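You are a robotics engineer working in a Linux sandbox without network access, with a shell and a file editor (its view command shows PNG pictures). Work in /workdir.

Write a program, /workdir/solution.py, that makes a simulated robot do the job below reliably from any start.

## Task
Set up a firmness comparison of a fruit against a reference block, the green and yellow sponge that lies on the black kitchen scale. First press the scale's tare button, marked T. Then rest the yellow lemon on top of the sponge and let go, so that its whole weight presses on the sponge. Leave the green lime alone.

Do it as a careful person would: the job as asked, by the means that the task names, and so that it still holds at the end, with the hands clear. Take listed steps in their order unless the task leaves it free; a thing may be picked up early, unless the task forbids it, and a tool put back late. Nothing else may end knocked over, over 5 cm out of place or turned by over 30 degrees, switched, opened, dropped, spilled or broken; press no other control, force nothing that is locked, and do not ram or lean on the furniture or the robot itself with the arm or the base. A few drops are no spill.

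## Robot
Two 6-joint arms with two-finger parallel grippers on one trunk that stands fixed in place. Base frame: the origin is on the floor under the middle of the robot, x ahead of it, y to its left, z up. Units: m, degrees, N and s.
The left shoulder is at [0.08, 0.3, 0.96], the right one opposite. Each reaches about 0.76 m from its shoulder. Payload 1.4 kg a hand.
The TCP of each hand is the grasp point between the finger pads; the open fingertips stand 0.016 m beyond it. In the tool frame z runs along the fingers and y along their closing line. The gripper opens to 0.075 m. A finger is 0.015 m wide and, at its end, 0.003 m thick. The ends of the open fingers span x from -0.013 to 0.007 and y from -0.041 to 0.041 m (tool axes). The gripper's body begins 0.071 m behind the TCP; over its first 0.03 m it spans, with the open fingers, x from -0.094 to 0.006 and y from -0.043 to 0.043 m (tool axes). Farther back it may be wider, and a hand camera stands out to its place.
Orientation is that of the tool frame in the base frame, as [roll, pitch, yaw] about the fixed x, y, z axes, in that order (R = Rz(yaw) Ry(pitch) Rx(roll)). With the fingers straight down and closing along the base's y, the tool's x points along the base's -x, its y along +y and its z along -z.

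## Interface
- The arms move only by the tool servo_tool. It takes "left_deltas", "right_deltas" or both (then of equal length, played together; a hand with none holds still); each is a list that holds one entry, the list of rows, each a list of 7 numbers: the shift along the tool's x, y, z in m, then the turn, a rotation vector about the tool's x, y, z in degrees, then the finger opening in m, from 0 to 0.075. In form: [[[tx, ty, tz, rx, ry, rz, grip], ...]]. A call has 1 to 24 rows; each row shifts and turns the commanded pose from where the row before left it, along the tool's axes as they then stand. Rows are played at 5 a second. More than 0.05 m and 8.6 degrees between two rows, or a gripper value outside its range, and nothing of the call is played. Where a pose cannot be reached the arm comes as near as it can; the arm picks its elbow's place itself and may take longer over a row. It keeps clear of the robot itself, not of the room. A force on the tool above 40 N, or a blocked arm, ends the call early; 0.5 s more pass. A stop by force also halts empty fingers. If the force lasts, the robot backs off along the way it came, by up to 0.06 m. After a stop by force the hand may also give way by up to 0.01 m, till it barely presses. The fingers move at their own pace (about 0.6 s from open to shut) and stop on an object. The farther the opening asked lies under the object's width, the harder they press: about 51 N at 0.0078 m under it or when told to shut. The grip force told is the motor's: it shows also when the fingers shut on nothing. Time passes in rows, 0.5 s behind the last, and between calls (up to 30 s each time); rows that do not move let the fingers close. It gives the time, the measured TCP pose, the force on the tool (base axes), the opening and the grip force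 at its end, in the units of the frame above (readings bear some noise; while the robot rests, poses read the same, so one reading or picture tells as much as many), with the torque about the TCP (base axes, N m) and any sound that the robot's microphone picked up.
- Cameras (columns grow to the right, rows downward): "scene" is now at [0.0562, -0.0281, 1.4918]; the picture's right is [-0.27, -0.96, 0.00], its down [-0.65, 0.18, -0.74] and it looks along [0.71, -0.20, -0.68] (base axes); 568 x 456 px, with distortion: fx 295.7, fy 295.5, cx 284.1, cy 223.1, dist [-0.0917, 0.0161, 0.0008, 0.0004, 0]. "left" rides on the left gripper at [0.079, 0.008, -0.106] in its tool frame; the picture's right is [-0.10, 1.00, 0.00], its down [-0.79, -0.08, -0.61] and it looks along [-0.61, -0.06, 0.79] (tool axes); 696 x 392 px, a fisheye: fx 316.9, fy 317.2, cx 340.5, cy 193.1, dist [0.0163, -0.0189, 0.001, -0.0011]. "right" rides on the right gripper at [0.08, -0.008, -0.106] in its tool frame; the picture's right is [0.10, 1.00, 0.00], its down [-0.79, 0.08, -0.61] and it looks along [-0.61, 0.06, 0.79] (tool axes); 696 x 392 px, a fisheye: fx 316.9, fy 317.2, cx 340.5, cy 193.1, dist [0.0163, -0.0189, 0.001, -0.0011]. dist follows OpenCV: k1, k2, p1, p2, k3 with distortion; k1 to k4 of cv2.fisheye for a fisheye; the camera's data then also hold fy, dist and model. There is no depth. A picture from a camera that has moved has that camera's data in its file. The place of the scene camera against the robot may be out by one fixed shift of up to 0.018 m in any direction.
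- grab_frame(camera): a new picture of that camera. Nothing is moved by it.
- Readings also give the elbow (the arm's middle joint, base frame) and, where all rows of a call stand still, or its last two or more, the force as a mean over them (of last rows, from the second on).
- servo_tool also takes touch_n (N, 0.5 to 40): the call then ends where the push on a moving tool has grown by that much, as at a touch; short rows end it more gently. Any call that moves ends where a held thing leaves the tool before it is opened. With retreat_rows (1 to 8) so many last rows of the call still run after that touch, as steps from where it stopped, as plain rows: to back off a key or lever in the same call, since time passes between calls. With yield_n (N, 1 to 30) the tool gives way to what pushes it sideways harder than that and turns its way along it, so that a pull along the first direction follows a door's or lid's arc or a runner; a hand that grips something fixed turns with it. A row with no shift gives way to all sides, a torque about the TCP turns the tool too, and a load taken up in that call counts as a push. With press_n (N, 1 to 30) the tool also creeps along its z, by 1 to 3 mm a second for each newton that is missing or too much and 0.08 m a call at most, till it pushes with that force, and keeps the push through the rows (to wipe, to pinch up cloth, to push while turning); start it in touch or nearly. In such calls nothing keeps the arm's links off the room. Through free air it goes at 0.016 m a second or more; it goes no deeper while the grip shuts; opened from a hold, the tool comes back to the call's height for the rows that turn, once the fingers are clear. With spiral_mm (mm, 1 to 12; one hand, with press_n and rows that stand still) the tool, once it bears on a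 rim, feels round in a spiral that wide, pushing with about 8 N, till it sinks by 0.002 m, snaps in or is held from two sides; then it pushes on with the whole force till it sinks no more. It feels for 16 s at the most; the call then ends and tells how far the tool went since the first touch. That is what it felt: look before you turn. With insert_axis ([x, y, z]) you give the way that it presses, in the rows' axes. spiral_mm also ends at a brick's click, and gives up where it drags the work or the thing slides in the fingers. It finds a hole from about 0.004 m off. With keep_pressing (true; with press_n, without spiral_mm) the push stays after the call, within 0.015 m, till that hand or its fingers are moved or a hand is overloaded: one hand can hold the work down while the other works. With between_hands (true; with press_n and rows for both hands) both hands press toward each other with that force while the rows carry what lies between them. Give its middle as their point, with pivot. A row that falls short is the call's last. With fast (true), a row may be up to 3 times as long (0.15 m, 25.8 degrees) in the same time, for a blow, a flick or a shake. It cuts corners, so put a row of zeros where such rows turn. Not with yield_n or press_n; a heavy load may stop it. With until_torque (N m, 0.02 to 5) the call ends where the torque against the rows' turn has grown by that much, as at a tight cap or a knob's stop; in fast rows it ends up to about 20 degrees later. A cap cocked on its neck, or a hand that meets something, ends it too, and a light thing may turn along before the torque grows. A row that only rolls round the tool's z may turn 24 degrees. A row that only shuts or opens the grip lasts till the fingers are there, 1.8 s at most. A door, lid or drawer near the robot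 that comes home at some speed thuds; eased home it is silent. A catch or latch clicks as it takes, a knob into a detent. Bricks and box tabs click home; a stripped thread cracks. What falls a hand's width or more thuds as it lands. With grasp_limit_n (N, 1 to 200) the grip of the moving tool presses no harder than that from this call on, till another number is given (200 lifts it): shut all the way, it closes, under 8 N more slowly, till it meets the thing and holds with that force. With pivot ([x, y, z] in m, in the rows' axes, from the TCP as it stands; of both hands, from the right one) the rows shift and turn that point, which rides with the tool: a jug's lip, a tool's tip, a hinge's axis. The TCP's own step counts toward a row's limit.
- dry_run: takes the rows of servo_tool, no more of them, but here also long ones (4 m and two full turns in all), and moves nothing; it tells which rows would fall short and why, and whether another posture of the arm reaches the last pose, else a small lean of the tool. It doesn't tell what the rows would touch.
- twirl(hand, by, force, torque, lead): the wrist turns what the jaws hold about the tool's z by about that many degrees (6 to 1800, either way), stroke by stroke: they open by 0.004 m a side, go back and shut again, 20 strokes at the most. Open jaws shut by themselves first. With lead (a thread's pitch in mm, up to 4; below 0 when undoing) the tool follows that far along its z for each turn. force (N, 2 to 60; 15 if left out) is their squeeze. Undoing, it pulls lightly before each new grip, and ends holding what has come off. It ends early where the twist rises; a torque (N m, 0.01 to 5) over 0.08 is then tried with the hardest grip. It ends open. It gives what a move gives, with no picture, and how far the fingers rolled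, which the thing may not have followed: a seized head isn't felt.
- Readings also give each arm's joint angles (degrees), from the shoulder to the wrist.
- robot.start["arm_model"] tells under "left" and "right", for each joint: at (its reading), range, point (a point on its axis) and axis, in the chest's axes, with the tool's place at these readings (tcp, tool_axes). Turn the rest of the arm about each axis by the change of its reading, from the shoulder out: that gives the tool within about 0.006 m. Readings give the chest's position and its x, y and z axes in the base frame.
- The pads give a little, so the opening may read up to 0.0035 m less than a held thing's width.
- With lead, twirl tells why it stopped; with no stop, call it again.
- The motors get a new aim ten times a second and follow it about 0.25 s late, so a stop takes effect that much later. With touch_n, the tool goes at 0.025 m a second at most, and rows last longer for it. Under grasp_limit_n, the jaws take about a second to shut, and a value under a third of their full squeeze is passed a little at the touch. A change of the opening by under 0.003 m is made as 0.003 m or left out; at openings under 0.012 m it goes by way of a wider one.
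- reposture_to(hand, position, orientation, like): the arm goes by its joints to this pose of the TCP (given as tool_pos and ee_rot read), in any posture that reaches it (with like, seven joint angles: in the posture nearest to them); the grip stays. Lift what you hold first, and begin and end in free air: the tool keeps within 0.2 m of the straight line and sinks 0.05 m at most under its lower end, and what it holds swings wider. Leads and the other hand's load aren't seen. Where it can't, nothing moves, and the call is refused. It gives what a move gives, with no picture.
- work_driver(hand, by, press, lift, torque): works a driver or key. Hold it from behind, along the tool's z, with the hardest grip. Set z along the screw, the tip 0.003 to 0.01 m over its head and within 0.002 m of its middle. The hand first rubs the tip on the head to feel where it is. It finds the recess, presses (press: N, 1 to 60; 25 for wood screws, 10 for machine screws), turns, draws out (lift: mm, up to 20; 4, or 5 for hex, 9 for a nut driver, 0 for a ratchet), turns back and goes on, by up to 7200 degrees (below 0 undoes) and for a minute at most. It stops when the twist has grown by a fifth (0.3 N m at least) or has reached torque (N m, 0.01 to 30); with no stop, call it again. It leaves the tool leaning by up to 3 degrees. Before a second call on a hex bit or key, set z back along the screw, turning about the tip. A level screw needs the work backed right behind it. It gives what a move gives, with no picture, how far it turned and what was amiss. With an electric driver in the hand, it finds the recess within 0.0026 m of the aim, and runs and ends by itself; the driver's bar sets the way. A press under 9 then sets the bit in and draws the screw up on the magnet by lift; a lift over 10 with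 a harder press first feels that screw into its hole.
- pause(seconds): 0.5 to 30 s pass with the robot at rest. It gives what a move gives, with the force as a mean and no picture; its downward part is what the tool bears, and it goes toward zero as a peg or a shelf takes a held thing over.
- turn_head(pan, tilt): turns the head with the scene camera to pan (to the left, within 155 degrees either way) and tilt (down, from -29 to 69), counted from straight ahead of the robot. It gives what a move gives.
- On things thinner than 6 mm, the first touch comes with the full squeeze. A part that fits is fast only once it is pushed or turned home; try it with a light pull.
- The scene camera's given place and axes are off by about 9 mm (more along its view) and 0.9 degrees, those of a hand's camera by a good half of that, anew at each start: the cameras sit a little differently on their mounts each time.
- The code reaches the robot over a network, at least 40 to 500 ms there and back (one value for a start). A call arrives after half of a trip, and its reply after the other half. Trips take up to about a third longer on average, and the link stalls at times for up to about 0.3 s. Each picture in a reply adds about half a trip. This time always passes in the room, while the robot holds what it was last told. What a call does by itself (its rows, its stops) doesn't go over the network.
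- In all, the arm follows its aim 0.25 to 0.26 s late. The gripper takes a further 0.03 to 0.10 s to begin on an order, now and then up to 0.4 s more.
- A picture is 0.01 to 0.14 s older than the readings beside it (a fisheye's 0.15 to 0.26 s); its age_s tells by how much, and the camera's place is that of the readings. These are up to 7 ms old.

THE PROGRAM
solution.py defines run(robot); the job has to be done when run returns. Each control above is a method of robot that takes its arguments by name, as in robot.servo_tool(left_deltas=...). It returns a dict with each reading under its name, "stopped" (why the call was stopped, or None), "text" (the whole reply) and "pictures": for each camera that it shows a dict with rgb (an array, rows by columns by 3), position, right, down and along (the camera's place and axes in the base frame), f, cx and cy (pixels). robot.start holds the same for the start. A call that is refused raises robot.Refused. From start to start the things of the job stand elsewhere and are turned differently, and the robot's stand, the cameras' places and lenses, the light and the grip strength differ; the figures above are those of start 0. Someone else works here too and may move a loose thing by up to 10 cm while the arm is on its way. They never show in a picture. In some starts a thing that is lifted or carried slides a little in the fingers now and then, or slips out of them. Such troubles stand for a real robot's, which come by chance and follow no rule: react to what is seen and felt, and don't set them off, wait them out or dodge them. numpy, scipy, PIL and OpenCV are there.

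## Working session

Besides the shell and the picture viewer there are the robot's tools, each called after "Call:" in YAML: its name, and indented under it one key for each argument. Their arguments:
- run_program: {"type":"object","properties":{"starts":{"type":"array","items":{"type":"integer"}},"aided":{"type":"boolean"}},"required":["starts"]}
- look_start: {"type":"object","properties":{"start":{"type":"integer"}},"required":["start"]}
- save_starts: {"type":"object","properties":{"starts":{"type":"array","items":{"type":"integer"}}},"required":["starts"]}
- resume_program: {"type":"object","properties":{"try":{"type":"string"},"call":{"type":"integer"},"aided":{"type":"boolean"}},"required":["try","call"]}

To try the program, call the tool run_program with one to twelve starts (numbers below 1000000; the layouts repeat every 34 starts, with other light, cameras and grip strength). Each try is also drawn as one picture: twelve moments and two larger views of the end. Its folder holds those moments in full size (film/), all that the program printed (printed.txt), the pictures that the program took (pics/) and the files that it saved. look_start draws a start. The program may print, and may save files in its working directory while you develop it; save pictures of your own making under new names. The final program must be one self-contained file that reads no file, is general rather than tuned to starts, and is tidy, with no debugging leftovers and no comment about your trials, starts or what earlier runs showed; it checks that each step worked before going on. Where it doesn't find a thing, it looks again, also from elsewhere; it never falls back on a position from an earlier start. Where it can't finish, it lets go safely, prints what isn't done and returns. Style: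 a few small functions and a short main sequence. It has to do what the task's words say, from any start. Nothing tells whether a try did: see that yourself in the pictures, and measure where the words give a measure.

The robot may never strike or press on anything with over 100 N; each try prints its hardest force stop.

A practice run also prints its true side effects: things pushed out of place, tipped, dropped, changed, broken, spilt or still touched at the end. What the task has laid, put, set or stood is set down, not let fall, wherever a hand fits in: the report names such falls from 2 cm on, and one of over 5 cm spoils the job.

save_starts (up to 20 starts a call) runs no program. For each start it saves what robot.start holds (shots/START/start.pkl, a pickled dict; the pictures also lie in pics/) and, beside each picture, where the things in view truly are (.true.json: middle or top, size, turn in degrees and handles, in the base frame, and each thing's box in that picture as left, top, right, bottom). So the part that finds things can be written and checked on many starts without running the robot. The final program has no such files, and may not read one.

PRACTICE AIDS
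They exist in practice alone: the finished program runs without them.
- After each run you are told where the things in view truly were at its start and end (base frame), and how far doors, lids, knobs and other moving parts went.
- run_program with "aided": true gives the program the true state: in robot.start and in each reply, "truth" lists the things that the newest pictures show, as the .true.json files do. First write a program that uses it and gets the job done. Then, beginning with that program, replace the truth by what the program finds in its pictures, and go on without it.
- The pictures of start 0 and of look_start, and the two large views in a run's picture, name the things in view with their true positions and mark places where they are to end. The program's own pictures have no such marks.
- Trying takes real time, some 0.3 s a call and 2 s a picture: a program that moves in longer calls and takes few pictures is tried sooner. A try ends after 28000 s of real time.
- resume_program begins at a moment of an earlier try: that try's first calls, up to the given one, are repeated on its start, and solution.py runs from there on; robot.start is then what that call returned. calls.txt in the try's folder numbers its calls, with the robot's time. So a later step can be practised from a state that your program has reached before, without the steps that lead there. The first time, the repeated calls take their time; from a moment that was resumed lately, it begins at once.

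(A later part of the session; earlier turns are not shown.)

```bash
cd /workdir; wc dev/sol.py; cat -n dev/sol.py | sed -n 1,420p
```

```text
  711  4293 34802 dev/sol.py
     1	"""Tare the kitchen scale, then rest the lemon on the sponge that lies on it."""
     2	from collections import namedtuple
     3	from contextlib import suppress
     4	from itertools import accumulate
     5	
     6	import cv2
     7	import numpy as np
     8	from scipy import ndimage
     9	from scipy.optimize import least_squares
    10	from scipy.spatial import ConvexHull
    11	from scipy.spatial.transform import Rotation
    12	
    13	Pose = namedtuple("Pose", "pos rot")
    14	UP = np.array([0.0, 0.0, 1.0])
    15	
    16	
    17	class Trouble(Exception):
    18	    """A step did not work; the job goes on from a fresh look."""
    19	
    20	
    21	def turn(axes, *angles):
    22	    angles = np.stack(np.broadcast_arrays(*angles), axis=-1)
    23	    matrices = Rotation.from_euler(axes, angles.reshape(-1, len(axes))).as_matrix()
    24	    return matrices.reshape(angles.shape[:-1] + (3, 3))
    25	
    26	
    27	def placed(points, pose):
    28	    return pose.pos + points @ pose.rot.T
    29	
    30	
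    31	def yaw_of(pose):
    32	    return np.arctan2(pose.rot[1, 0], pose.rot[0, 0])
    33	
    34	
    35	# Shapes of the things, in m. The scale's origin is the middle of its display, the sponge's the middle of its top.
    36	
    37	def slab(half_x, half_y, corner, heights, middle_x=0.0):
    38	    arc = np.linspace(0, np.pi / 2, 5)
    39	    return np.array([[middle_x + sx * (half_x - corner + corner * np.cos(a)), sy * (half_y - corner + corner * np.sin(a)), z]
    40	                     for sx in (-1, 1) for sy in (-1, 1) for a in arc for z in heights])
    41	
    42	
    43	def spindle(half_length, radius, tip):
    44	    along, around = np.mgrid[0:np.pi:17j, 0:2 * np.pi:29j].reshape(2, -1)
    45	    ring = radius * np.sin(along)
    46	    return np.vstack([np.c_[half_length * np.cos(along), ring * np.cos(around), ring * np.sin(around)], [tip, 0, 0]])
    47	
    48	
    49	WORKTOP, SCALE_TOP, SPONGE_TOP, RADIUS = 0.910, 0.928, 0.959, 0.0286
    50	LEMON = spindle(0.0383, RADIUS, 0.046)
    51	DISPLAY = slab(0.012, 0.0302, 0.0, [0.0005])
    52	PLATE = slab(0.110, 0.085, 0.02, [-0.007, -0.001], middle_x=0.087)
    53	BUTTON = np.array([0.001, -0.055, 0.003])
    54	SCOURER = slab(0.030, 0.046, 0.003, [-0.006, 0.0])
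    55	FOAM = slab(0.030, 0.046, 0.0, [-0.030, -0.006])
    56	
    57	
    58	# Seeing
    59	
    60	ZOOM = 2
    61	LYING = np.array([0.1, 0.25, 0.003, 0.03, 0.03, 0.5])
    62	NEARBY = np.array([0.025, 0.025, 0.02, 0.07, 0.07, 0.2])
    63	
    64	
    65	class View:
    66	    """A white-balanced picture with its camera, whose place is corrected by offset."""
    67	
    68	    def __init__(self, picture, offset):
    69	        self.eye = picture["position"] + offset
    70	        self.axes = Rotation.from_matrix(np.c_[picture["right"], picture["down"], picture["along"]]).as_matrix()
    71	        self.lens = cv2.fisheye if picture["model"] == "fisheye" else cv2
    72	        self.focal, self.dist = picture["f"], np.array(picture["dist"], float)
    73	        self.matrix = np.array([[ZOOM * picture["f"], 0, ZOOM * (picture["cx"] + 0.5) - 0.5],
    74	                                [0, ZOOM * picture["fy"], ZOOM * (picture["cy"] + 0.5) - 0.5], [0, 0, 1]])
    75	        rgb = cv2.resize(picture["rgb"].astype(np.float32), None, fx=ZOOM, fy=ZOOM, interpolation=cv2.INTER_CUBIC)
    76	        rgb = cv2.GaussianBlur(rgb, (0, 0), 1.0).clip(1)
    77	        sample = rgb[::7, ::7].reshape(-1, 3)
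    78	        level = np.percentile(sample[:, 1], 90)
    79	        plain = sample[(sample.max(axis=1) < 250) & (sample.min(axis=1) > 0.45 * level)]
    80	        red, green, blue = cv2.split(rgb / np.float32(level * np.median(plain / plain[:, 1:2], axis=0)))
    81	        red = np.where(rgb[..., 0] > 250, np.maximum(red, green), red)
    82	        self.grey, self.bright = (red + green + blue) / 3, np.maximum(red, green)
    83	        self.hue = green / red
    84	        self.tint = tint = np.minimum(red, green) - blue
    85	        greenness = cv2.GaussianBlur(green - 1.04 * np.maximum(red, blue), (0, 0), 1.2)
    86	        self.yellow = (tint > 0.28 * red) & (tint > 0.055) & (self.hue > 0.7) & (tint > 0.4 * grown(tint, 3))
    87	        self.vivid = grown(ndimage.minimum_filter(self.yellow & (tint > 0.51 * red), 7), 9)
    88	        self.green = (greenness > 0.008) & (greenness > 0.3 * grown(greenness, 4)) & ~self.yellow
    89	
    90	    def rays(self, pixels):
    91	        flat = self.lens.undistortPoints(np.array(pixels, float).reshape(-1, 1, 2).copy(), self.matrix, self.dist)[:, 0]
    92	        rays = np.c_[flat, np.ones(len(flat))] @ self.axes.T
    93	        return rays / np.linalg.norm(rays, axis=1, keepdims=True)
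    94	
    95	    def pixels(self, points):
    96	        local = ((points - self.eye) @ self.axes).reshape(-1, 1, 3).copy()
    97	        pixels = self.lens.projectPoints(local, np.zeros(3), np.zeros(3), self.matrix, self.dist)[0]
    98	        return pixels.reshape(points.shape[:-1] + (2,))
    99	
   100	    def sample(self, image, points, order=0):
   101	        return ndimage.map_coordinates(image, np.moveaxis(self.pixels(points)[..., ::-1], -1, 0), order=order)
   102	
   103	    def outline(self, patch, where=True):
   104	        """Rays through a patch's outline, without what the picture's rim cuts off."""
   105	        contours = cv2.findContours(patch.astype(np.uint8), cv2.RETR_EXTERNAL, cv2.CHAIN_APPROX_NONE)[0]
   106	        pixels = max(contours, key=len, default=np.empty((0, 1, 2), int))[:, 0]
   107	        inner = np.pad((patch & where)[4:-4, 4:-4], 4)
   108	        pixels = pixels[inner[pixels[:, 1], pixels[:, 0]]]
   109	        return self.rays(pixels[::len(pixels) // 100 + 1]) if len(pixels) else np.empty((0, 3))
   110	
   111	
   112	def grown(image, by):
   113	    return ndimage.maximum_filter(image, 2 * by + 1)
   114	
   115	
   116	def patches(mask, most=25):
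   117	    labels = ndimage.label(mask)[0]
   118	    sizes = np.bincount(labels.ravel())[1:]
   119	    return [labels == index + 1 for index in np.argsort(-sizes)[:most] if sizes[index] > 120]
   120	
   121	
   122	def hull(patch):
   123	    corners = cv2.convexHull(cv2.findNonZero(patch.astype(np.uint8)))
   124	    return cv2.fillConvexPoly(np.zeros(patch.shape, np.uint8), corners, 1) > 0
   125	
   126	
   127	def adjoining(patch, mask):
   128	    """The patches of a mask that touch the given patch."""
   129	    labels = ndimage.label(mask)[0]
   130	    return mask & np.isin(labels, labels[grown(patch, 4)])
   131	
   132	
   133	def outside(view, rays, points):
   134	    """How many pixels each ray lies outside the silhouette of a convex body."""
   135	    sights = points - view.eye
   136	    frame = np.linalg.svd(sights.mean(axis=0)[None])[2].T
   137	    frame[:, 0] *= np.sign(sights.mean(axis=0) @ frame[:, 0])
   138	    body, probes = (v[:, 1:] / v[:, :1].clip(1e-3) for v in (sights @ frame, rays @ frame))
   139	    edges = ConvexHull(body, qhull_options="QJ").equations
   140	    return (probes @ edges[:, :2].T + edges[:, 2]).max(axis=1) * view.focal
   141	
   142	
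   143	def fit(view, parts, guess, spread):
   144	    """Move a thing until the silhouettes of its parts (outline rays, convex body) match the outlines.
   145	
   146	    spread tells how far its place and turn may be from the guess. Returns a score from 0 to 1 and the pose."""
   147	    ray, middle = parts[0][0].mean(axis=0), guess.rot @ parts[0][1].mean(axis=0)
   148	    weighted = ray / spread[:3] ** 2
   149	    origin = view.eye + ray * (weighted @ (guess.pos + middle - view.eye)) / (weighted @ ray) - middle
   150	
   151	    def posed(x):
   152	        return Pose(origin + x[:3], Rotation.from_rotvec(x[3:]).as_matrix() @ guess.rot)
   153	
   154	    def misfit(x):
   155	        return np.concatenate([outside(view, rays, placed(body, posed(x))) for rays, body in parts])
   156	
   157	    x, prior = np.zeros(6), np.diag(3 / spread)
   158	    for tolerance in np.geomspace(15, 0.7, 14):
   159	        error, *nudged = (misfit(x + step) for step in 1e-4 * np.eye(7, 6, -1))
   160	        slope, weight = (nudged - error).T / 1e-4, 1 / np.hypot(1, error / tolerance)
   161	        x -= np.linalg.lstsq(np.vstack([slope * weight[:, None], prior]), np.r_[error * weight, prior @ x], rcond=None)[0]
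   162	    plausible = np.abs(np.r_[posed(x).pos - guess.pos, x[3:]] / spread).max() < 3
   163	    rays, points = (np.vstack(column) for column in zip(*parts))
   164	    shown = np.linalg.norm(np.ptp(rays, axis=0)) * np.linalg.norm(posed(x).pos - view.eye) > 0.5 * np.ptp(points, axis=0).max()
   165	    return (plausible and shown) * np.mean(1 / (1 + (misfit(x) / 1.5) ** 2)), posed(x)
   166	
   167	
   168	def best_fit(view, candidates, guess, spread, turns, least):
   169	    """The pose that fits one of the candidates best, tried from several turns; None if its score is too low."""
   170	    fits = [fit(view, parts, Pose(guess.pos, turn("Z", angle) @ guess.rot), spread)
   171	            for parts in candidates if min(len(rays) for rays, _ in parts) > 8 for angle in turns]
   172	    score, pose = max(fits, key=lambda found: found[0], default=(0, None))
   173	    return pose if score > least else None
   174	
   175	
   176	def find_scale(view, guess, spread):
   177	    """The scale shows as a light display within a dark plate; from nearby the display alone places it."""
   178	    candidates = []
   179	    for dark in view.grey < 0.35, view.grey < 0.47, view.grey < 0.58:
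   180	        for display in patches(~dark & (view.tint < 0.22 * view.grey), 12):
   181	            if np.median(view.hue[display]) > 0.99 and display.sum() > 0.5 * hull(display).sum():
   182	                candidates.append([(view.outline(hull(display)), DISPLAY)])
   183	                if spread is LYING:
   184	                    candidates[-1].append((view.outline(adjoining(display, dark)), PLATE))
   185	    if spread is LYING:
   186	        return best_fit(view, candidates, guess, spread, np.arange(4) * np.pi / 2, 0.6)
   187	    return best_fit(view, candidates, guess, spread, [0], 0.88)
   188	
   189	
   190	def find_sponge(view, guess, spread):
   191	    """The sponge shows as a pale yellow band, brighter than its mirror image, that borders on its green scourer."""
   192	    candidates = []
   193	    for pale in patches(adjoining(view.green, view.yellow & ~view.vivid & (view.hue < 1.1)), 6):
   194	        band = pale & (view.tint > 0.5 * np.percentile(view.tint[pale], 90))
   195	        clear = ~grown(view.yellow & ~pale, 6)
   196	        for top in accumulate(patches(adjoining(band, view.green), 2), np.logical_or):
   197	            candidates.append([(view.outline(hull(top), clear), SCOURER), (view.outline(band, clear & ~grown(top, 4)), FOAM)])
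   198	    return best_fit(view, candidates, guess, spread, np.arange(4 if spread is LYING else 1) * np.pi / 4, 0.42)
   199	
   200	
   201	def find_lemon(view, guess, spread):
   202	    """The lemon has a vivid core, less green than a lime and less red than an orange, and a paler yellow rim."""
   203	    candidates = []
   204	    for core in patches(view.vivid, 8):
   205	        if 0.76 < np.median(view.hue[core]) < 1.03:
   206	            fruit = view.yellow & grown(hull(core), int(0.12 * core.sum() ** 0.5))
   207	            bleeding = ndimage.binary_dilation(~fruit & (view.grey < 0.45), iterations=2)
   208	            candidates.append([(view.outline(fruit & ~bleeding, ~grown(view.yellow & ~fruit, 4)), LEMON)])
   209	    return best_fit(view, candidates, guess, spread, np.arange(8) * np.pi / 4, 0.38)
   210	
   211	
   212	def display_ink(view, scale):
   213	    """The display's dark figures, seen square on, at 2 pixels a millimetre."""
   214	    x, y = np.mgrid[0.0105:-0.0105:42j, 0.028:-0.028:112j]
   215	    face = view.sample(view.grey, placed(np.stack([x, y, 0 * x + 0.0005], axis=-1), scale), order=1)
   216	    return face < np.mean(np.percentile(face, [3, 70]))
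   217	
   218	
   219	def shows_zero(view, scale):
   220	    """Whether the display's first figure is a 0, the only one with a hole over most of its height."""
   221	    figures = sorted(patches(display_ink(view, scale)), key=lambda figure: np.nonzero(figure)[1].min())
   222	    if len(figures) != 2:
   223	        return False
   224	    hole = ndimage.binary_fill_holes(figures[0]) & ~figures[0]
   225	    return hole.any(axis=1).sum() > 0.52 * figures[0].any(axis=1).sum()
   226	
   227	
   228	def shows_weight(view, scale):
   229	    """Whether the figures spread over the display, as those of a fruit's weight do and a single 0 does not."""
   230	    columns = np.nonzero(display_ink(view, scale)[8:-8, 4:-4])[1]
   231	    return len(columns) > 0 and columns.std() > 24
   232	
   233	
   234	# The arms
   235	
   236	OPEN = 0.075
   237	UPPER_ARM, FOREARM, FOREARM_BEND, WRIST_LINK = 0.264, 0.2522, 0.2402, 0.074
   238	SHOULDER = np.array([0.06, 0.3, 0.96])
   239	WRIST = np.array([-0.044, 0.0, -0.1663])
   240	FORWARD = np.array([[0.0, 0, 1], [0, 1, 0], [-1, 0, 0]])
   241	LOWEST, HIGHEST = np.radians([[-80, -88, 2, -88, -88, -118], [80, 118, 175, 88, 88, 118]])
   242	PARKED = np.radians([-45, -20, 85, 72, 0, 0])
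   243	RAISE = np.radians([0, -20, 0, 0, 0, 0])
   244	SHUT_TIP = np.array([0.003, 0.0, 0.016])
   245	OPEN_TIPS = np.array([[0.006, 0.039, 0.016], [0.006, -0.039, 0.016]])
   246	
   247	
   248	def hand_rot(heading, lean):
   249	    """Fingers that lean from straight down toward the heading and close along a level line."""
   250	    return turn("ZY", heading, np.pi / 2 - lean) @ FORWARD
   251	
   252	
   253	def joints_for(side, pos, rot):
   254	    """The joints (swing, shoulder, elbow, wrist pitch, yaw, roll) for tool poses, and the reach to spare in m."""
   255	    x, y, z = np.moveaxis(pos + rot @ WRIST - SHOULDER * [1, side, 1], -1, 0)
   256	    swing = np.arctan2(y, x)
   257	    local = turn("Z", -swing) @ rot @ FORWARD.T
   258	    pitch = np.arctan2(-local[..., 2, 0], local[..., 0, 0])
   259	    yaw = np.arcsin(np.clip(local[..., 1, 0], -1, 1))
   260	    roll = np.arctan2(-local[..., 1, 2], local[..., 1, 1])
   261	    out, up = np.hypot(x, y) - 0.02 - WRIST_LINK * np.cos(pitch), z + WRIST_LINK * np.sin(pitch)
   262	    span = np.hypot(out, up)
   263	    bend = np.arccos(np.clip((span ** 2 - UPPER_ARM ** 2 - FOREARM ** 2) / (2 * UPPER_ARM * FOREARM), -1, 1))
   264	    shoulder = np.arctan2(out, up) - np.arctan2(FOREARM * np.sin(bend), UPPER_ARM + FOREARM * np.cos(bend))
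   265	    elbow = bend + FOREARM_BEND
   266	    joints = np.stack([-side * swing, shoulder, elbow, pitch - shoulder - elbow + np.pi / 2, yaw, roll], axis=-1)
   267	    play = np.minimum(joints - LOWEST, HIGHEST - joints).min(axis=-1)
   268	    return joints, np.minimum(UPPER_ARM + FOREARM - 0.002 - span, 0.2 * play)
   269	
   270	
   271	def pose_at(side, joints):
   272	    swing, shoulder, elbow, wrist, yaw, roll = joints
   273	    slopes = np.array([shoulder, shoulder + elbow - FOREARM_BEND, shoulder + elbow + wrist])
   274	    links = np.array([UPPER_ARM, FOREARM, WRIST_LINK])
   275	    plane = turn("Z", -side * swing)
   276	    rot = plane @ turn("YZX", slopes[2] - np.pi / 2, yaw, roll) @ FORWARD
   277	    centre = plane @ [0.02 + links @ np.sin(slopes), 0, links @ np.cos(slopes)]
   278	    return Pose(SHOULDER * [1, side, 1] + centre - rot @ WRIST, rot)
   279	
   280	
   281	class Arm:
   282	    """One arm: aim is the pose it was last told, pose the one it reads."""
   283	
   284	    def __init__(self, robot, name, side):
   285	        self.robot, self.name, self.side = robot, name, side
   286	        self.grip, self.lens_shift, self.parked = OPEN, None, False
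   287	        self.note(robot.start)
   288	        self.aim = self.pose
   289	
   290	    def note(self, reply):
   291	        rot = Rotation.from_euler("xyz", reply[self.name + "_ee_rot"], degrees=True).as_matrix()
   292	        self.pose, self.width = Pose(np.array(reply[self.name + "_tool_pos"]), rot), reply[self.name + "_width"]
   293	        self.joints, self.heard = list(reply[self.name + "_joint angles"]), str(reply.get("heard"))
   294	
   295	    def play(self, rows, **options):
   296	        for first in range(0, len(rows), 24):
   297	            reply = self.robot.servo_tool(**{self.name + "_deltas": [rows[first:first + 24]]}, **options)
   298	            self.note(reply)
   299	            if reply["stopped"]:
   300	                self.aim = self.pose
   301	                raise Trouble(f"the {self.name} arm stopped short: {reply['stopped']}")
   302	
   303	    def follow(self, poses, step):
   304	        if min(joints_for(self.side, *pose)[1] for pose in poses) < -0.001:
   305	            raise Trouble(f"the {self.name} arm cannot reach far enough")
   306	        rows = []
   307	        for pos, rot in poses:
   308	            shift, spin = pos - self.aim.pos, Rotation.from_matrix(self.aim.rot.T @ rot).as_rotvec()
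   309	            count = int(max(np.linalg.norm(shift), np.linalg.norm(spin) / 3) / step) + 1
   310	            for done in np.arange(count) / count:
   311	                axes = self.aim.rot @ Rotation.from_rotvec(spin * done).as_matrix()
   312	                rows.append([*(shift @ axes / count).tolist(), *(np.degrees(spin) / count).tolist(), self.grip])
   313	            self.aim = Pose(pos, rot)
   314	        self.parked = False
   315	        self.play(rows)
   316	
   317	    def within_reach(self, pos, rot):
   318	        """The pose, drawn level toward the shoulder by as much as the arm lacks to reach it."""
   319	        inward = (SHOULDER * [1, self.side, 1] - pos) * [1, 1, 0]
   320	        places = pos + np.linspace(0, 0.06, 31)[:, None] * inward / np.linalg.norm(inward)
   321	        return Pose(places[np.argmax(joints_for(self.side, places, rot)[1] > 0.003)], rot)
   322	
   323	    def shift(self, by, step=0.01):
   324	        self.follow([Pose(self.aim.pos + by, self.aim.rot)], step)
   325	
   326	    def bring(self, point, goal):
   327	        """Bring a point of the tool frame to the goal, making up for what the soft joints trail."""
   328	        for _ in range(3):
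   329	            error = goal - placed(point, self.pose)
   330	            if np.linalg.norm(error) > 0.002:
   331	                self.follow([self.within_reach(self.aim.pos + error, self.aim.rot)], step=0.01)
   332	        if np.linalg.norm((goal - placed(point, self.pose))[:2]) > 0.015:
   333	            raise Trouble(f"the {self.name} hand does not get to its goal")
   334	
   335	    def swing(self, *goals):
   336	        poses, joints = [], np.clip(joints_for(self.side, *self.aim)[0], LOWEST, HIGHEST)
   337	        for goal in np.clip(goals, LOWEST, HIGHEST):
   338	            count = int(np.abs(goal - joints).max() / 0.07) + 2
   339	            poses += [pose_at(self.side, between) for between in np.linspace(joints, goal, count)[1:]]
   340	            joints = goal
   341	        self.follow(poses, 0.045)
   342	
   343	    def set_grip(self, *openings, **options):
   344	        self.grip = openings[-1]
   345	        self.play([[0.0] * 6 + [float(opening)] for opening in openings], **options)
   346	
   347	    def touch_down(self):
   348	        """Sink until what the hand holds bears lightly on something."""
   349	        for _ in range(5):
   350	            before, down = self.pose.pos[2], (-UP @ self.aim.rot).tolist()
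   351	            self.note(self.robot.servo_tool(**{self.name + "_deltas": [[[0.0] * 7] * 10]}, press_n=2, insert_axis=down))
   352	            self.aim = Pose(self.pose.pos, self.aim.rot)
   353	            if before - self.pose.pos[2] < 0.02:
   354	                return
   355	
   356	    def enter(self, pose):
   357	        """From the parked posture to the pose, coming down on it from high above the worktop."""
   358	        joints, views = joints_for(self.side, *pose)[0], []
   359	        for goal in np.r_[joints[0], PARKED[1:]], joints + RAISE, joints:
   360	            if self.lens_shift is None:
   361	                views.append(self.look())
   362	            self.swing(goal)
   363	        if views:
   364	            self.lens_shift = lens_shift(views + [self.look()], self.pose)
   365	
   366	    def park(self):
   367	        """Rise clear of the worktop and swing aside, out of the head camera's view."""
   368	        if self.parked:
   369	            return
   370	        joints = joints_for(self.side, *self.aim)[0]
   371	        if self.aim.pos[2] < WORKTOP and self.aim.pos[0] < 0.36:
   372	            self.follow([Pose(self.aim.pos * [1, 1, 0] + [-0.02, 0, 1.04], self.aim.rot @ turn("Y", np.radians(-10)))], 0.03)
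   373	            self.swing(PARKED)
   374	        else:
   375	            self.swing(joints + RAISE * (self.aim.pos[2] < 1.2), np.r_[joints[0], PARKED[1:]], PARKED)
   376	        angles = Rotation.from_matrix(self.aim.rot).as_euler("xyz", degrees=True).tolist()
   377	        with suppress(self.robot.Refused):  # this sets the robot's own aim right again
   378	            self.note(self.robot.reposture_to(hand=self.name, position=self.aim.pos.tolist(), orientation=angles, like=self.joints))
   379	        self.parked = True
   380	
   381	    def look(self):
   382	        picture = self.robot.grab_frame(camera=self.name)["pictures"][self.name]
   383	        return View(picture, np.zeros(3) if self.lens_shift is None else self.pose.rot @ self.lens_shift)
   384	
   385	
   386	def lens_shift(views, tool):
   387	    """How far a hand camera sits off its told place (tool axes), judged by where it shows the open fingertips.
   388	
   389	    The fingers are what stays dark in all views. Returns None if the tips do not stand out."""
   390	    view, bright, seen = views[-1], np.max([view.bright for view in views], axis=0), []
   391	    for column, row in view.pixels(placed(OPEN_TIPS, tool)).astype(int):
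   392	        window = bright[row - 70:row + 90, column - 80:column + 80]
   393	        labels = ndimage.label(window < (np.percentile(window[-30:], 10) + np.percentile(window[:50], 10)) / 2)[0]
   394	        rows, columns = np.nonzero(labels == np.bincount(labels[-1], labels[-1] > 0).argmax())
   395	        seen.append([column - 80 + columns[rows <= rows.min() + 5].mean(), row - 70 + rows.min()])
   396	    rays, eye = view.rays(seen) @ tool.rot, (view.eye - tool.pos) @ tool.rot
   397	    solution = least_squares(lambda shift: np.cross(OPEN_TIPS - eye - shift, rays).ravel(), np.zeros(3))
   398	    return solution.x if np.abs(solution.fun).max() < 0.002 and np.linalg.norm(solution.x) < 0.025 else None
   399	
   400	
   401	# The worktop and the choice of hand poses
   402	
   403	HEADINGS, LEANS = np.radians(np.arange(-110, 111, 5)), np.radians(np.arange(-10, 63, 4))
   404	CELL, CORNER = 0.01, np.array([0.25, -0.65, WORKTOP])
   405	STAND_OFF, LIFT = 0.09, 0.075
   406	BALLS = np.array([  # round hand and forearm: x, y, z in the tool frame, radius, share of the way on to the shoulder
   407	    [-0.003, 0.039, 0.008, 0.005, 0], [-0.003, -0.039, 0.008, 0.005, 0], [-0.012, 0.040, -0.025, 0.016, 0],
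   408	    [-0.012, -0.040, -0.025, 0.016, 0], [-0.040, 0.035, -0.075, 0.045, 0], [-0.040, -0.035, -0.075, 0.045, 0],
   409	    [-0.044, 0.0, -0.120, 0.060, 0], [-0.044, 0.0, -0.190, 0.060, 0], [0.040, 0.0, -0.130, 0.020, 0],
   410	    [0.088, 0.0, -0.118, 0.020, 0], [*WRIST, 0.045, 0.18], [*WRIST, 0.040, 0.34]])
   411	
   412	
   413	def over(points, pose, body, rim=0.0):
   414	    """Whether points lie over a thing's footprint, grown by rim."""
   415	    local = ((points - pose.pos) @ pose.rot)[..., :2]
   416	    return ((local > body.min(axis=0)[:2] - rim) & (local < body.max(axis=0)[:2] + rim)).all(axis=-1)
   417	
   418	
   419	class Scene:
   420	    """Where scale, sponge and lemon lie, whether the display shows a weight, and what room other things leave."""
```

```bash
cd /workdir; cat -n dev/sol.py | sed -n 420,900p
```

```text
   420	    """Where scale, sponge and lemon lie, whether the display shows a weight, and what room other things leave."""
   421	
   422	    def __init__(self, view, scale, sponge, lemon, weighed):
   423	        self.scale, self.sponge, self.lemon, self.weighed = scale, sponge, lemon, weighed
   424	        self.resting = lemon.pos[2] > sponge.pos[2] + RADIUS / 2 and over(lemon.pos, sponge, SCOURER, -0.012)
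   425	        cells = CORNER + CELL * np.moveaxis(np.indices((66, 131, 28)), 0, -1)
   426	        edges = ndimage.gaussian_gradient_magnitude(np.log(view.grey + 0.05), 2) > 0.010
   427	        smooth = ndimage.label(~ndimage.maximum_filter(edges, 7))[0]
   428	        beside = view.sample(smooth, cells[..., 0, :][over(cells[..., 0, :], scale, PLATE, 0.06)])
   429	        bare = ndimage.maximum_filter(smooth == np.bincount(beside, beside > 0).argmax(), 7).astype(np.uint8)
   430	        for body in placed(PLATE, scale), placed(SCOURER, sponge), placed(LEMON, lemon):
   431	            outline = cv2.convexHull(view.pixels(np.vstack([body, body * [1, 1, 0] + WORKTOP * UP])).astype(np.int32))
   432	            cv2.polylines(cv2.fillConvexPoly(bare, outline, 1), [outline], True, 1, 20)
   433	        hidden = view.sample(bare, cells) == 0
   434	        worktop = ndimage.binary_closing(np.pad(~hidden[..., 0], 15), np.ones((1, 31)))[15:-15, 15:-15]
   435	        worktop = ndimage.binary_erosion(np.logical_or.accumulate(worktop), iterations=2)
   436	        solid = np.logical_and.accumulate(hidden, axis=2) & (worktop & hidden[..., :3].all(axis=2))[..., None]
   437	        for pose, body in (scale, PLATE), (sponge, SCOURER):
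   438	            solid |= over(cells, pose, body, 0.003) & (cells[..., 2] < pose.pos[2] + CELL / 2)
   439	        free = ndimage.distance_transform_edt(worktop & ~solid[..., 1]) * CELL > 0.065
   440	        self.spots = cells[::3, ::4, 0][free[::3, ::4]] + RADIUS * UP
   441	        solid[..., 0] = True
   442	        self.room = ndimage.distance_transform_edt(~solid) * CELL
   443	
   444	    def costs(self, side, points):
   445	        """How awkward it is to work at each point with each heading and lean: for lack of reach or of room."""
   446	        rot = hand_rot(HEADINGS[:, None], LEANS)
   447	        ways = np.stack(np.broadcast_arrays(0, -STAND_OFF * rot[..., 2], LIFT * UP))
   448	        pos = points[:, None, None] + ways[:, None]
   449	        spare = joints_for(side, pos[:2], rot)[1].min(axis=0)
   450	        balls = pos[..., None, :] + BALLS[:, :3] @ rot.swapaxes(-1, -2)
   451	        balls += BALLS[:, 4:] * (SHOULDER * [1, side, 1] - balls)
   452	        room = ndimage.map_coordinates(self.room, np.moveaxis(balls - CORNER, -1, 0) / CELL, order=1, mode="nearest")
   453	        crowding = np.clip(1 - (room - BALLS[:, 3]) / (0.008 + 0.6 * BALLS[:, 3]), 0, None)
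   454	        straining = np.clip(1 - spare / 0.03, 0, None)
   455	        return 4 * (crowding ** 2 + crowding ** 4).sum(axis=-1).max(axis=0) + 8 * straining ** 2 + 100 * (spare < 0.008)
   456	
   457	
   458	def plan_press(scene, arms):
   459	    """The arm and the hand's turn for pressing the tare button."""
   460	    button = placed(BUTTON, scene.scale) + 0.025 * UP
   461	    facing = HEADINGS[:, None] - yaw_of(scene.scale)
   462	    cost = np.stack([scene.costs(arm.side, button[None])[0] for arm in arms])
   463	    cost += (np.sin(facing / 2) / 0.4) ** 2 + ((LEANS - 0.45) / 0.3) ** 2
   464	    arm, heading, lean = np.unravel_index(cost.argmin(), cost.shape)
   465	    if cost.min() > 30:
   466	        raise Trouble("the tare button is out of reach")
   467	    return arms[arm], hand_rot(HEADINGS[heading], LEANS[lean])
   468	
   469	
   470	def skew_cost(angle):
   471	    """The cost of taking the lemon with its long axis turned by angle from the hand's heading."""
   472	    return (np.sin(angle) / 0.5) ** 2 + (np.sin(angle) / 0.65) ** 8 + 100 * (np.abs(np.sin(angle)) > 0.84)
   473	
   474	
   475	def plan_move(scene, arms):
   476	    """The arm, its turn at the lemon, where to put the lemon (None for the sponge) and its turn there.
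   477	
   478	    Where no hand can take the lemon and bring it to the sponge as well, it first goes to a better spot."""
   479	    spots = scene.spots[np.linalg.norm(scene.spots - scene.sponge.pos, axis=1) < 0.3]
   480	    sites = np.vstack([scene.lemon.pos, scene.sponge.pos + RADIUS * UP, spots])
   481	    cost = np.stack([scene.costs(arm.side, sites) for arm in arms])
   482	    tipping = ((LEANS[:, None] - LEANS) / 0.2) ** 2
   483	    to_sponge = (cost[:, 1].min(axis=1)[:, None] + tipping).min(axis=2)
   484	    regrasp = (cost[:, 2:] + to_sponge[:, None, None]).min(axis=(0, 3))
   485	    onward = (regrasp[:, None] + skew_cost(HEADINGS[:, None] - HEADINGS)).min(axis=2)
   486	    onward += 3 + 3 * np.linalg.norm(spots - scene.lemon.pos, axis=1)[:, None]
   487	    take = cost[:, 0] + skew_cost(HEADINGS - yaw_of(scene.lemon))[:, None] + 0.2 * HEADINGS[:, None] ** 2
   488	    put = cost[:, 1:] + np.vstack([0 * HEADINGS, onward])[..., None] + 0.2 * HEADINGS[:, None] ** 2
   489	    total = take.min(axis=1)[:, :, None] + tipping + put.min(axis=(1, 2))[:, None]
   490	    if total.min() > 50:
   491	        raise Trouble("there is no way to bring the lemon to the sponge")
   492	    arm, take_lean, put_lean = np.unravel_index(total.argmin(), total.shape)
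   493	    site, put_heading = np.unravel_index(put[arm, ..., put_lean].argmin(), put.shape[1:3])
   494	    return (arms[arm], hand_rot(HEADINGS[take[arm, :, take_lean].argmin()], LEANS[take_lean]),
   495	            spots[site - 1] if site else None, hand_rot(HEADINGS[put_heading], LEANS[put_lean]))
   496	
   497	
   498	# The steps
   499	
   500	SQUEEZE, CLEARANCE = 14, 0.045
   501	MIDDLE = np.array([0.62, 0.0, 0.0])
   502	
   503	
   504	def holding(arm):
   505	    return arm.grip == 0 and arm.width > 1.4 * RADIUS
   506	
   507	
   508	def let_go(arm):
   509	    """Set the lemon down on what lies below, open slowly and draw back."""
   510	    arm.touch_down()
   511	    arm.set_grip(*np.minimum(arm.width + np.array([0.003, 0.003, 0.006, 0.006, 0.01, 0.014, OPEN]), OPEN))
   512	    arm.shift(-STAND_OFF * arm.aim.rot[:, 2])
   513	
   514	
   515	def clear_hands(arms):
   516	    for arm in arms:
   517	        if holding(arm):
   518	            let_go(arm)
   519	        arm.park()
   520	        if arm.grip < OPEN:
   521	            arm.set_grip(OPEN)
   522	
   523	
   524	def outlooks(robot, arms, offset):
   525	    """Views of the worktop: from the head, turned to and fro, and then from each hand."""
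   526	    for pan, tilt in (0, 50), (20, 44), (-20, 44):
   527	        robot.turn_head(pan=pan, tilt=tilt)
   528	        yield View(robot.grab_frame(camera="scene")["pictures"]["scene"], offset)
   529	    for arm in arms:
   530	        arm.enter(Pose(np.array([0.33, 0.15 * arm.side, 1.07]), hand_rot(-0.3 * arm.side, 0.3)))
   531	        view = arm.look()
   532	        arm.park()
   533	        yield view
   534	
   535	
   536	def lying(view, find, level):
   537	    return find(view, Pose(MIDDLE + level * UP, np.eye(3)), LYING)
   538	
   539	
   540	def locate_lemon(view, scale, sponge):
   541	    """The lemon, be it on the sponge, on the scale or on the worktop."""
   542	    for support, body in (sponge, SCOURER), (scale, PLATE):
   543	        lemon = lying(view, find_lemon, support.pos[2] + RADIUS)
   544	        if lemon and over(lemon.pos, support, body, -0.005):
   545	            return lemon
   546	    return lying(view, find_lemon, WORKTOP + RADIUS)
   547	
   548	
   549	def survey(robot, arms, offset):
   550	    """Take the hands out of the way and look until scale, sponge and lemon are found."""
   551	    clear_hands(arms)
   552	    first = scale = sponge = None
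   553	    for view in outlooks(robot, arms, offset):
   554	        first = first or view
   555	        if scale is None:
   556	            scale = lying(view, find_scale, SCALE_TOP)
   557	            weighed = scale and shows_weight(view, scale)
   558	        sponge = sponge or lying(view, find_sponge, SPONGE_TOP)
   559	        lemon = scale and sponge and locate_lemon(view, scale, sponge)
   560	        if lemon:
   561	            return Scene(first, scale, sponge, lemon, weighed)
   562	    raise Trouble("the scale, the sponge or the lemon is nowhere to be seen")
   563	
   564	
   565	def track(view, find, known, leeway=0.08):
   566	    """Where a hand camera now shows a thing that should be about where it was."""
   567	    seen = find(view, known, NEARBY)
   568	    if seen is None or np.linalg.norm((seen.pos - known.pos)[:2]) > leeway:
   569	        raise Trouble(f"the {find.__name__.removeprefix('find_')} is not where it was")
   570	    return seen
   571	
   572	
   573	def press_tare(scene, arms):
   574	    """Press T with the shut fingertips until it clicks, and see that the display reads 0. Returns the scale's pose."""
   575	    arm, rot = plan_press(scene, arms)
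   576	    scale, away = scene.scale, -rot[:, 2] + 0.3 * rot[:, 0]
   577	    arm.enter(Pose(placed(BUTTON, scale) + 0.095 * away - rot @ SHUT_TIP, rot))
   578	    arm.set_grip(0.0, grasp_limit_n=SQUEEZE)
   579	    scale = track(arm.look(), find_scale, scale)
   580	    for height in 0.035, 0.02, 0.015:
   581	        arm.bring(SHUT_TIP, placed(BUTTON, scale) + height * UP)
   582	        scale = find_scale(arm.look(), scale, NEARBY) or scale
   583	    arm.shift(placed(BUTTON, scale) - placed(SHUT_TIP, arm.pose), step=0.003)
   584	    for _ in range(8):
   585	        clicked = "click" in arm.heard
   586	        arm.shift(-0.004 * UP, step=0.002)
   587	        if clicked:
   588	            break
   589	    arm.shift((arm.pose.pos - arm.aim.pos)[2] * UP + 0.04 * UP + 0.03 * away)
   590	    view = arm.look()
   591	    scale = track(view, find_scale, scale)
   592	    if not shows_zero(view, scale):
   593	        raise Trouble("the display does not read 0")
   594	    return scale
   595	
   596	
   597	def in_hand(arm, lemon):
   598	    return Pose((lemon.pos - arm.pose.pos) @ arm.pose.rot, arm.pose.rot.T @ lemon.rot)
   599	
   600	
   601	def in_room(arm, held):
   602	    return Pose(placed(held.pos, arm.pose), arm.pose.rot @ held.rot)
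   603	
   604	
   605	def grasp(arm, lemon, rot):
   606	    """Close in on the lemon by sight and take it. Returns its pose in the tool frame."""
   607	    arm.enter(Pose(lemon.pos - STAND_OFF * rot[:, 2], rot))
   608	    lemon = track(arm.look(), find_lemon, lemon, leeway=0.045)
   609	    if abs(lemon.rot[:, 0] @ rot[:, 1]) > 0.88:
   610	        raise Trouble("the lemon lies across the fingers")
   611	    for back in 0.055, 0.025, 0.0:
   612	        arm.bring(np.zeros(3), lemon.pos - back * rot[:, 2])
   613	        lemon = track(arm.look(), find_lemon, lemon, leeway=0.025)
   614	    if np.linalg.norm(in_hand(arm, lemon).pos) > 0.012:
   615	        raise Trouble("the lemon is not between the fingers")
   616	    arm.set_grip(0.0, 0.0, 0.0, grasp_limit_n=SQUEEZE)
   617	    if not holding(arm):
   618	        raise Trouble("the fingers missed the lemon")
   619	    return in_hand(arm, lemon)
   620	
   621	
   622	def carry(arm, goal, height):
   623	    """Lift the hand to the height, and bring it level until it stands over the goal pose."""
   624	    way = np.linspace(*([*pos[:2], height, np.arctan2(-rot[0, 1], rot[1, 1]), np.arcsin(-rot[2, 0])]
   625	                        for pos, rot in (arm.aim, goal)), 8)
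   626	    arm.follow([arm.within_reach(point[:3], hand_rot(*point[3:])) for point in way], step=0.012)
   627	    if not holding(arm):
   628	        raise Trouble("the lemon slipped out")
   629	
   630	
   631	def lower_at(arm, goal, height):
   632	    carry(arm, goal, height)
   633	    arm.bring(np.zeros(3), goal.pos + 0.012 * UP)
   634	
   635	
   636	def lower_onto_sponge(arm, held, sponge, rot, height):
   637	    """Come down along the fingers by sight, until the lemon hangs just over the middle of the sponge."""
   638	    slant = rot[:, 2] / rot[2, 2]
   639	    carry(arm, Pose(sponge.pos + CLEARANCE * slant, rot), height)
   640	    for gap in 0.025 * slant, 0.012 * UP:
   641	        view = arm.look()
   642	        held, sponge = in_hand(arm, track(view, find_lemon, in_room(arm, held))), track(view, find_sponge, sponge)
   643	        arm.bring(held.pos, placed(RADIUS * UP, sponge) + gap)
   644	
   645	
   646	def move_lemon(scene, arms):
   647	    """Move the lemon onto the sponge, or to a better spot first; if that fails, put it back."""
   648	    arm, take, spot, put = plan_move(scene, arms)
   649	    held = grasp(arm, scene.lemon, take)
   650	    source = Pose(arm.pose.pos, take)
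   651	    height = source.pos[2] - scene.lemon.pos[2] + scene.sponge.pos[2] + RADIUS + CLEARANCE
   652	    try:
   653	        if spot is None:
   654	            lower_onto_sponge(arm, held, scene.sponge, put, height)
   655	        else:
   656	            lower_at(arm, Pose(source.pos + spot - scene.lemon.pos, put), height)
   657	    except Trouble:
   658	        if holding(arm):
   659	            lower_at(arm, source, height)
   660	        raise
   661	    let_go(arm)
   662	
   663	
   664	def tare(robot, arms):
   665	    """Tare the scale. Returns the head camera's share of the gap between where it and the hand saw the scale."""
   666	    before = survey(robot, arms, np.zeros(3))
   667	    scale = press_tare(before, arms)
   668	    after = survey(robot, arms, np.zeros(3))
   669	    return 0.6 * min(((scale.pos - scene.scale.pos) * [1, 1, 0] for scene in (before, after)), key=np.linalg.norm)
   670	
   671	
   672	def attempt(step, *arguments, times=1):
   673	    """What the step returns, or None if it runs into trouble each time."""
   674	    for _ in range(times):
   675	        try:
   676	            return step(*arguments)
   677	        except Trouble as trouble:
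   678	            print(f"Looking afresh: {trouble}.")
   679	    return None
   680	
   681	
   682	def undisturbed(first, now):
   683	    return np.linalg.norm(now.pos - first.pos) < 0.025 and abs(now.rot[:, 0] @ first.rot[:, 0]) > np.cos(0.3)
   684	
   685	
   686	def rest_lemon(robot, arms, offset):
   687	    """Move the lemon until it lies on the sponge with the hands clear. Returns the scene as last seen.
   688	
   689	    While the display lacks its weight it is set down anew, unless that has begun to shift the sponge."""
   690	    first = scene = attempt(survey, robot, arms, offset, times=3)
   691	    for move in range(14):
   692	        if scene is None or scene.resting and (scene.weighed or move > 9 or not undisturbed(first.sponge, scene.sponge)):
   693	            break
   694	        attempt(move_lemon, scene, arms)
   695	        scene = attempt(survey, robot, arms, offset, times=3)
   696	    return scene
   697	
   698	
   699	def run(robot):
   700	    arms = [Arm(robot, "left", 1), Arm(robot, "right", -1)]
   701	    offset = attempt(tare, robot, arms, times=6)
   702	    scene = None if offset is None else rest_lemon(robot, arms, offset)
   703	    attempt(clear_hands, arms, times=3)
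   704	    if offset is None:
   705	        print("Not done: the scale is not tared, and the lemon is not on the sponge.")
   706	    elif not (scene and scene.resting):
   707	        print("Not done: the scale is tared, but the lemon was not seen resting on the sponge.")
   708	    elif not scene.weighed:
   709	        print("The scale is tared and the lemon rests on the sponge, but the display does not show its weight.")
   710	    else:
   711	        print("Done: the scale is tared, the lemon rests on the sponge and the display shows its weight.")
```

```bash
cd /workdir; ls; ls runs 2>/dev/null | tail -30; cat dev/t42.py; cat dev/log_wrap.py; cat dev/lib.py
```

```text
dev
pics
runs
shots
solution.py
start0
022_start23
022_start24
022_start25
022_start27
022_start28
022_start29
022_start30
022_start31
023_start34
023_start37
023_start39
023_start41
023_start43
023_start47
023_start48
023_start55
023_start56
023_start60
023_start66
023_start67
024_start1001
024_start2014
024_start3027
024_start4040
024_start5053
024_start55
024_start6066
024_start7079
024_start8092
024_start9105
from lib import *
L=load(sys.argv[1]);a,b=int(sys.argv[2]),int(sys.argv[3]);h=sys.argv[4]
for i in range(a,b):
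    n,k,r=L[i]
    if n=='grab_frame':
        T={t['name']:t for t in r.get('truth',[])}
        print(i,k['camera'],*[f"{m} {T[m]['centre']}" for m in ('lemon','sponge') if m in T])
    elif h+'_tool_pos' in r:
        rows=np.array(k.get(h+'_deltas',[[[0]*7]])[0]);R=Rotation.from_euler('xyz',r[h+'_ee_rot'],degrees=True).as_matrix()
        print(i,n[:5],len(rows),'cmd',(R@rows[:,:3].sum(0)*1000).round(),'press' if 'press_n' in k else '','pos',(np.array(r[h+'_tool_pos'])*1000).round(),'lean %.1f'%np.degrees(np.arcsin(-R[2,0])),'F',r[h+'_contact_force'],r[h+'_width'])


# ---- development only ----
_run = run
def run(robot):
    import pickle, traceback
    log = [('start', {}, robot.start)]
    out = open('trace.txt', 'w')
    def say(*a): print(len(log) - 1, *a, file=out)
    mm = lambda v: (np.asarray(v) * 1000).round(1)
    class Tap:
        start = robot.start
        Refused = robot.Refused
        def __getattr__(self, name):
            def call(**k):
                r = getattr(robot, name)(**k)
                log.append((name, k, r))
                if r.get('stopped'): print('   [stopped]', len(log) - 1, r.get('t'), r['stopped']); say('STOPPED', r['stopped'])
                if name == 'reposture_to': say('   reposture', r['t'], mm(np.array(r[k['hand'] + '_tool_pos']) - k['position']))
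                extra = [l for l in r['text'].split('\n') if not l.startswith(('t:', 'left', 'right', 'chest', 'head', 'taken', 'stopped'))]
                if extra: say('   [text]', r.get('t'), extra)
                return r
            return call
    np.set_printoptions(precision=4, suppress=True, linewidth=200)
    G = globals()
    def hl(R): return round(np.degrees(np.arctan2(-R[0, 1], R[1, 1]))), round(np.degrees(np.arcsin(-R[2, 0])))
    def show(x):
        if isinstance(x, Pose): return f"{mm(x.pos)} {Rotation.from_matrix(x.rot).as_euler('xyz', degrees=True).round(0)}"
        if isinstance(x, Arm): return x.name
        if isinstance(x, tuple): return ' '.join(map(show, x))
        if isinstance(x, np.ndarray): return str(hl(x) if x.shape == (3, 3) else mm(x))
        return str(x)
    scores = []
    def wrap(name):
        f = G[name]
        def g(*a, **k):
            scores.clear(); r = f(*a, **k); say(name, show(r), '%.2f' % max(scores) if scores else ''); return r
        g.__name__ = name; G[name] = g
    _fit = G['fit']
    def fit2(*a):
        r = _fit(*a); scores.append(r[0]); return r
    G['fit'] = fit2
    for n in 'find_scale find_sponge find_lemon shows_zero shows_weight plan_press plan_move lens_shift in_hand'.split():
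        if n in G: wrap(n)
    _play = Arm.play
    def play(self, rows, **k):
        try: _play(self, rows, **k)
        finally:
            r = log[-1][2]
            say('  ', self.name, 't', r['t'], 'pos', mm(self.pose.pos), 'lag', mm(self.pose.pos - self.aim.pos), 'F', r[self.name + '_contact_force'], 'w', self.width, r[self.name + '_gripper_force'])
    Arm.play = play
    try:
        _run(Tap())
    except Exception:
        traceback.print_exc(file=out); raise
    finally:
        out.close(); pickle.dump(log, open('log.pkl', 'wb'))
import sys;sys.path.insert(0,'/workdir/dev')
import sol
from sol import *
import pickle,glob
np.set_printoptions(precision=3,suppress=True,linewidth=200)
def load(run): return pickle.load(open(glob.glob(f'/workdir/runs/{run}/log.pkl')[0],'rb'))
def pic(L,i): return list(L[i][2]['pictures'].values())[0]
def big(P): return cv2.resize(P['rgb'][:,:,::-1],None,fx=2,fy=2,interpolation=cv2.INTER_CUBIC)
def edges(v,im):
    im[v.yellow^ndimage.binary_erosion(v.yellow,iterations=2)]=(255,0,0);im[v.green^ndimage.binary_erosion(v.green,iterations=2)]=(255,0,255);return im
def draw(im,v,pts,col=(0,0,255)):
    cv2.polylines(im,[cv2.convexHull((v.pixels(pts)*8).astype(np.int32))],True,col,1,cv2.LINE_AA,3)
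def grid(ims,cols,sc=1,out='/workdir/dev/z.png'):
    while len(ims)%cols: ims.append(ims[0]*0)
    cv2.imwrite(out,cv2.resize(np.vstack([np.hstack(ims[i:i+cols]) for i in range(0,len(ims),cols)]),None,fx=sc,fy=sc,interpolation=cv2.INTER_AREA))
```

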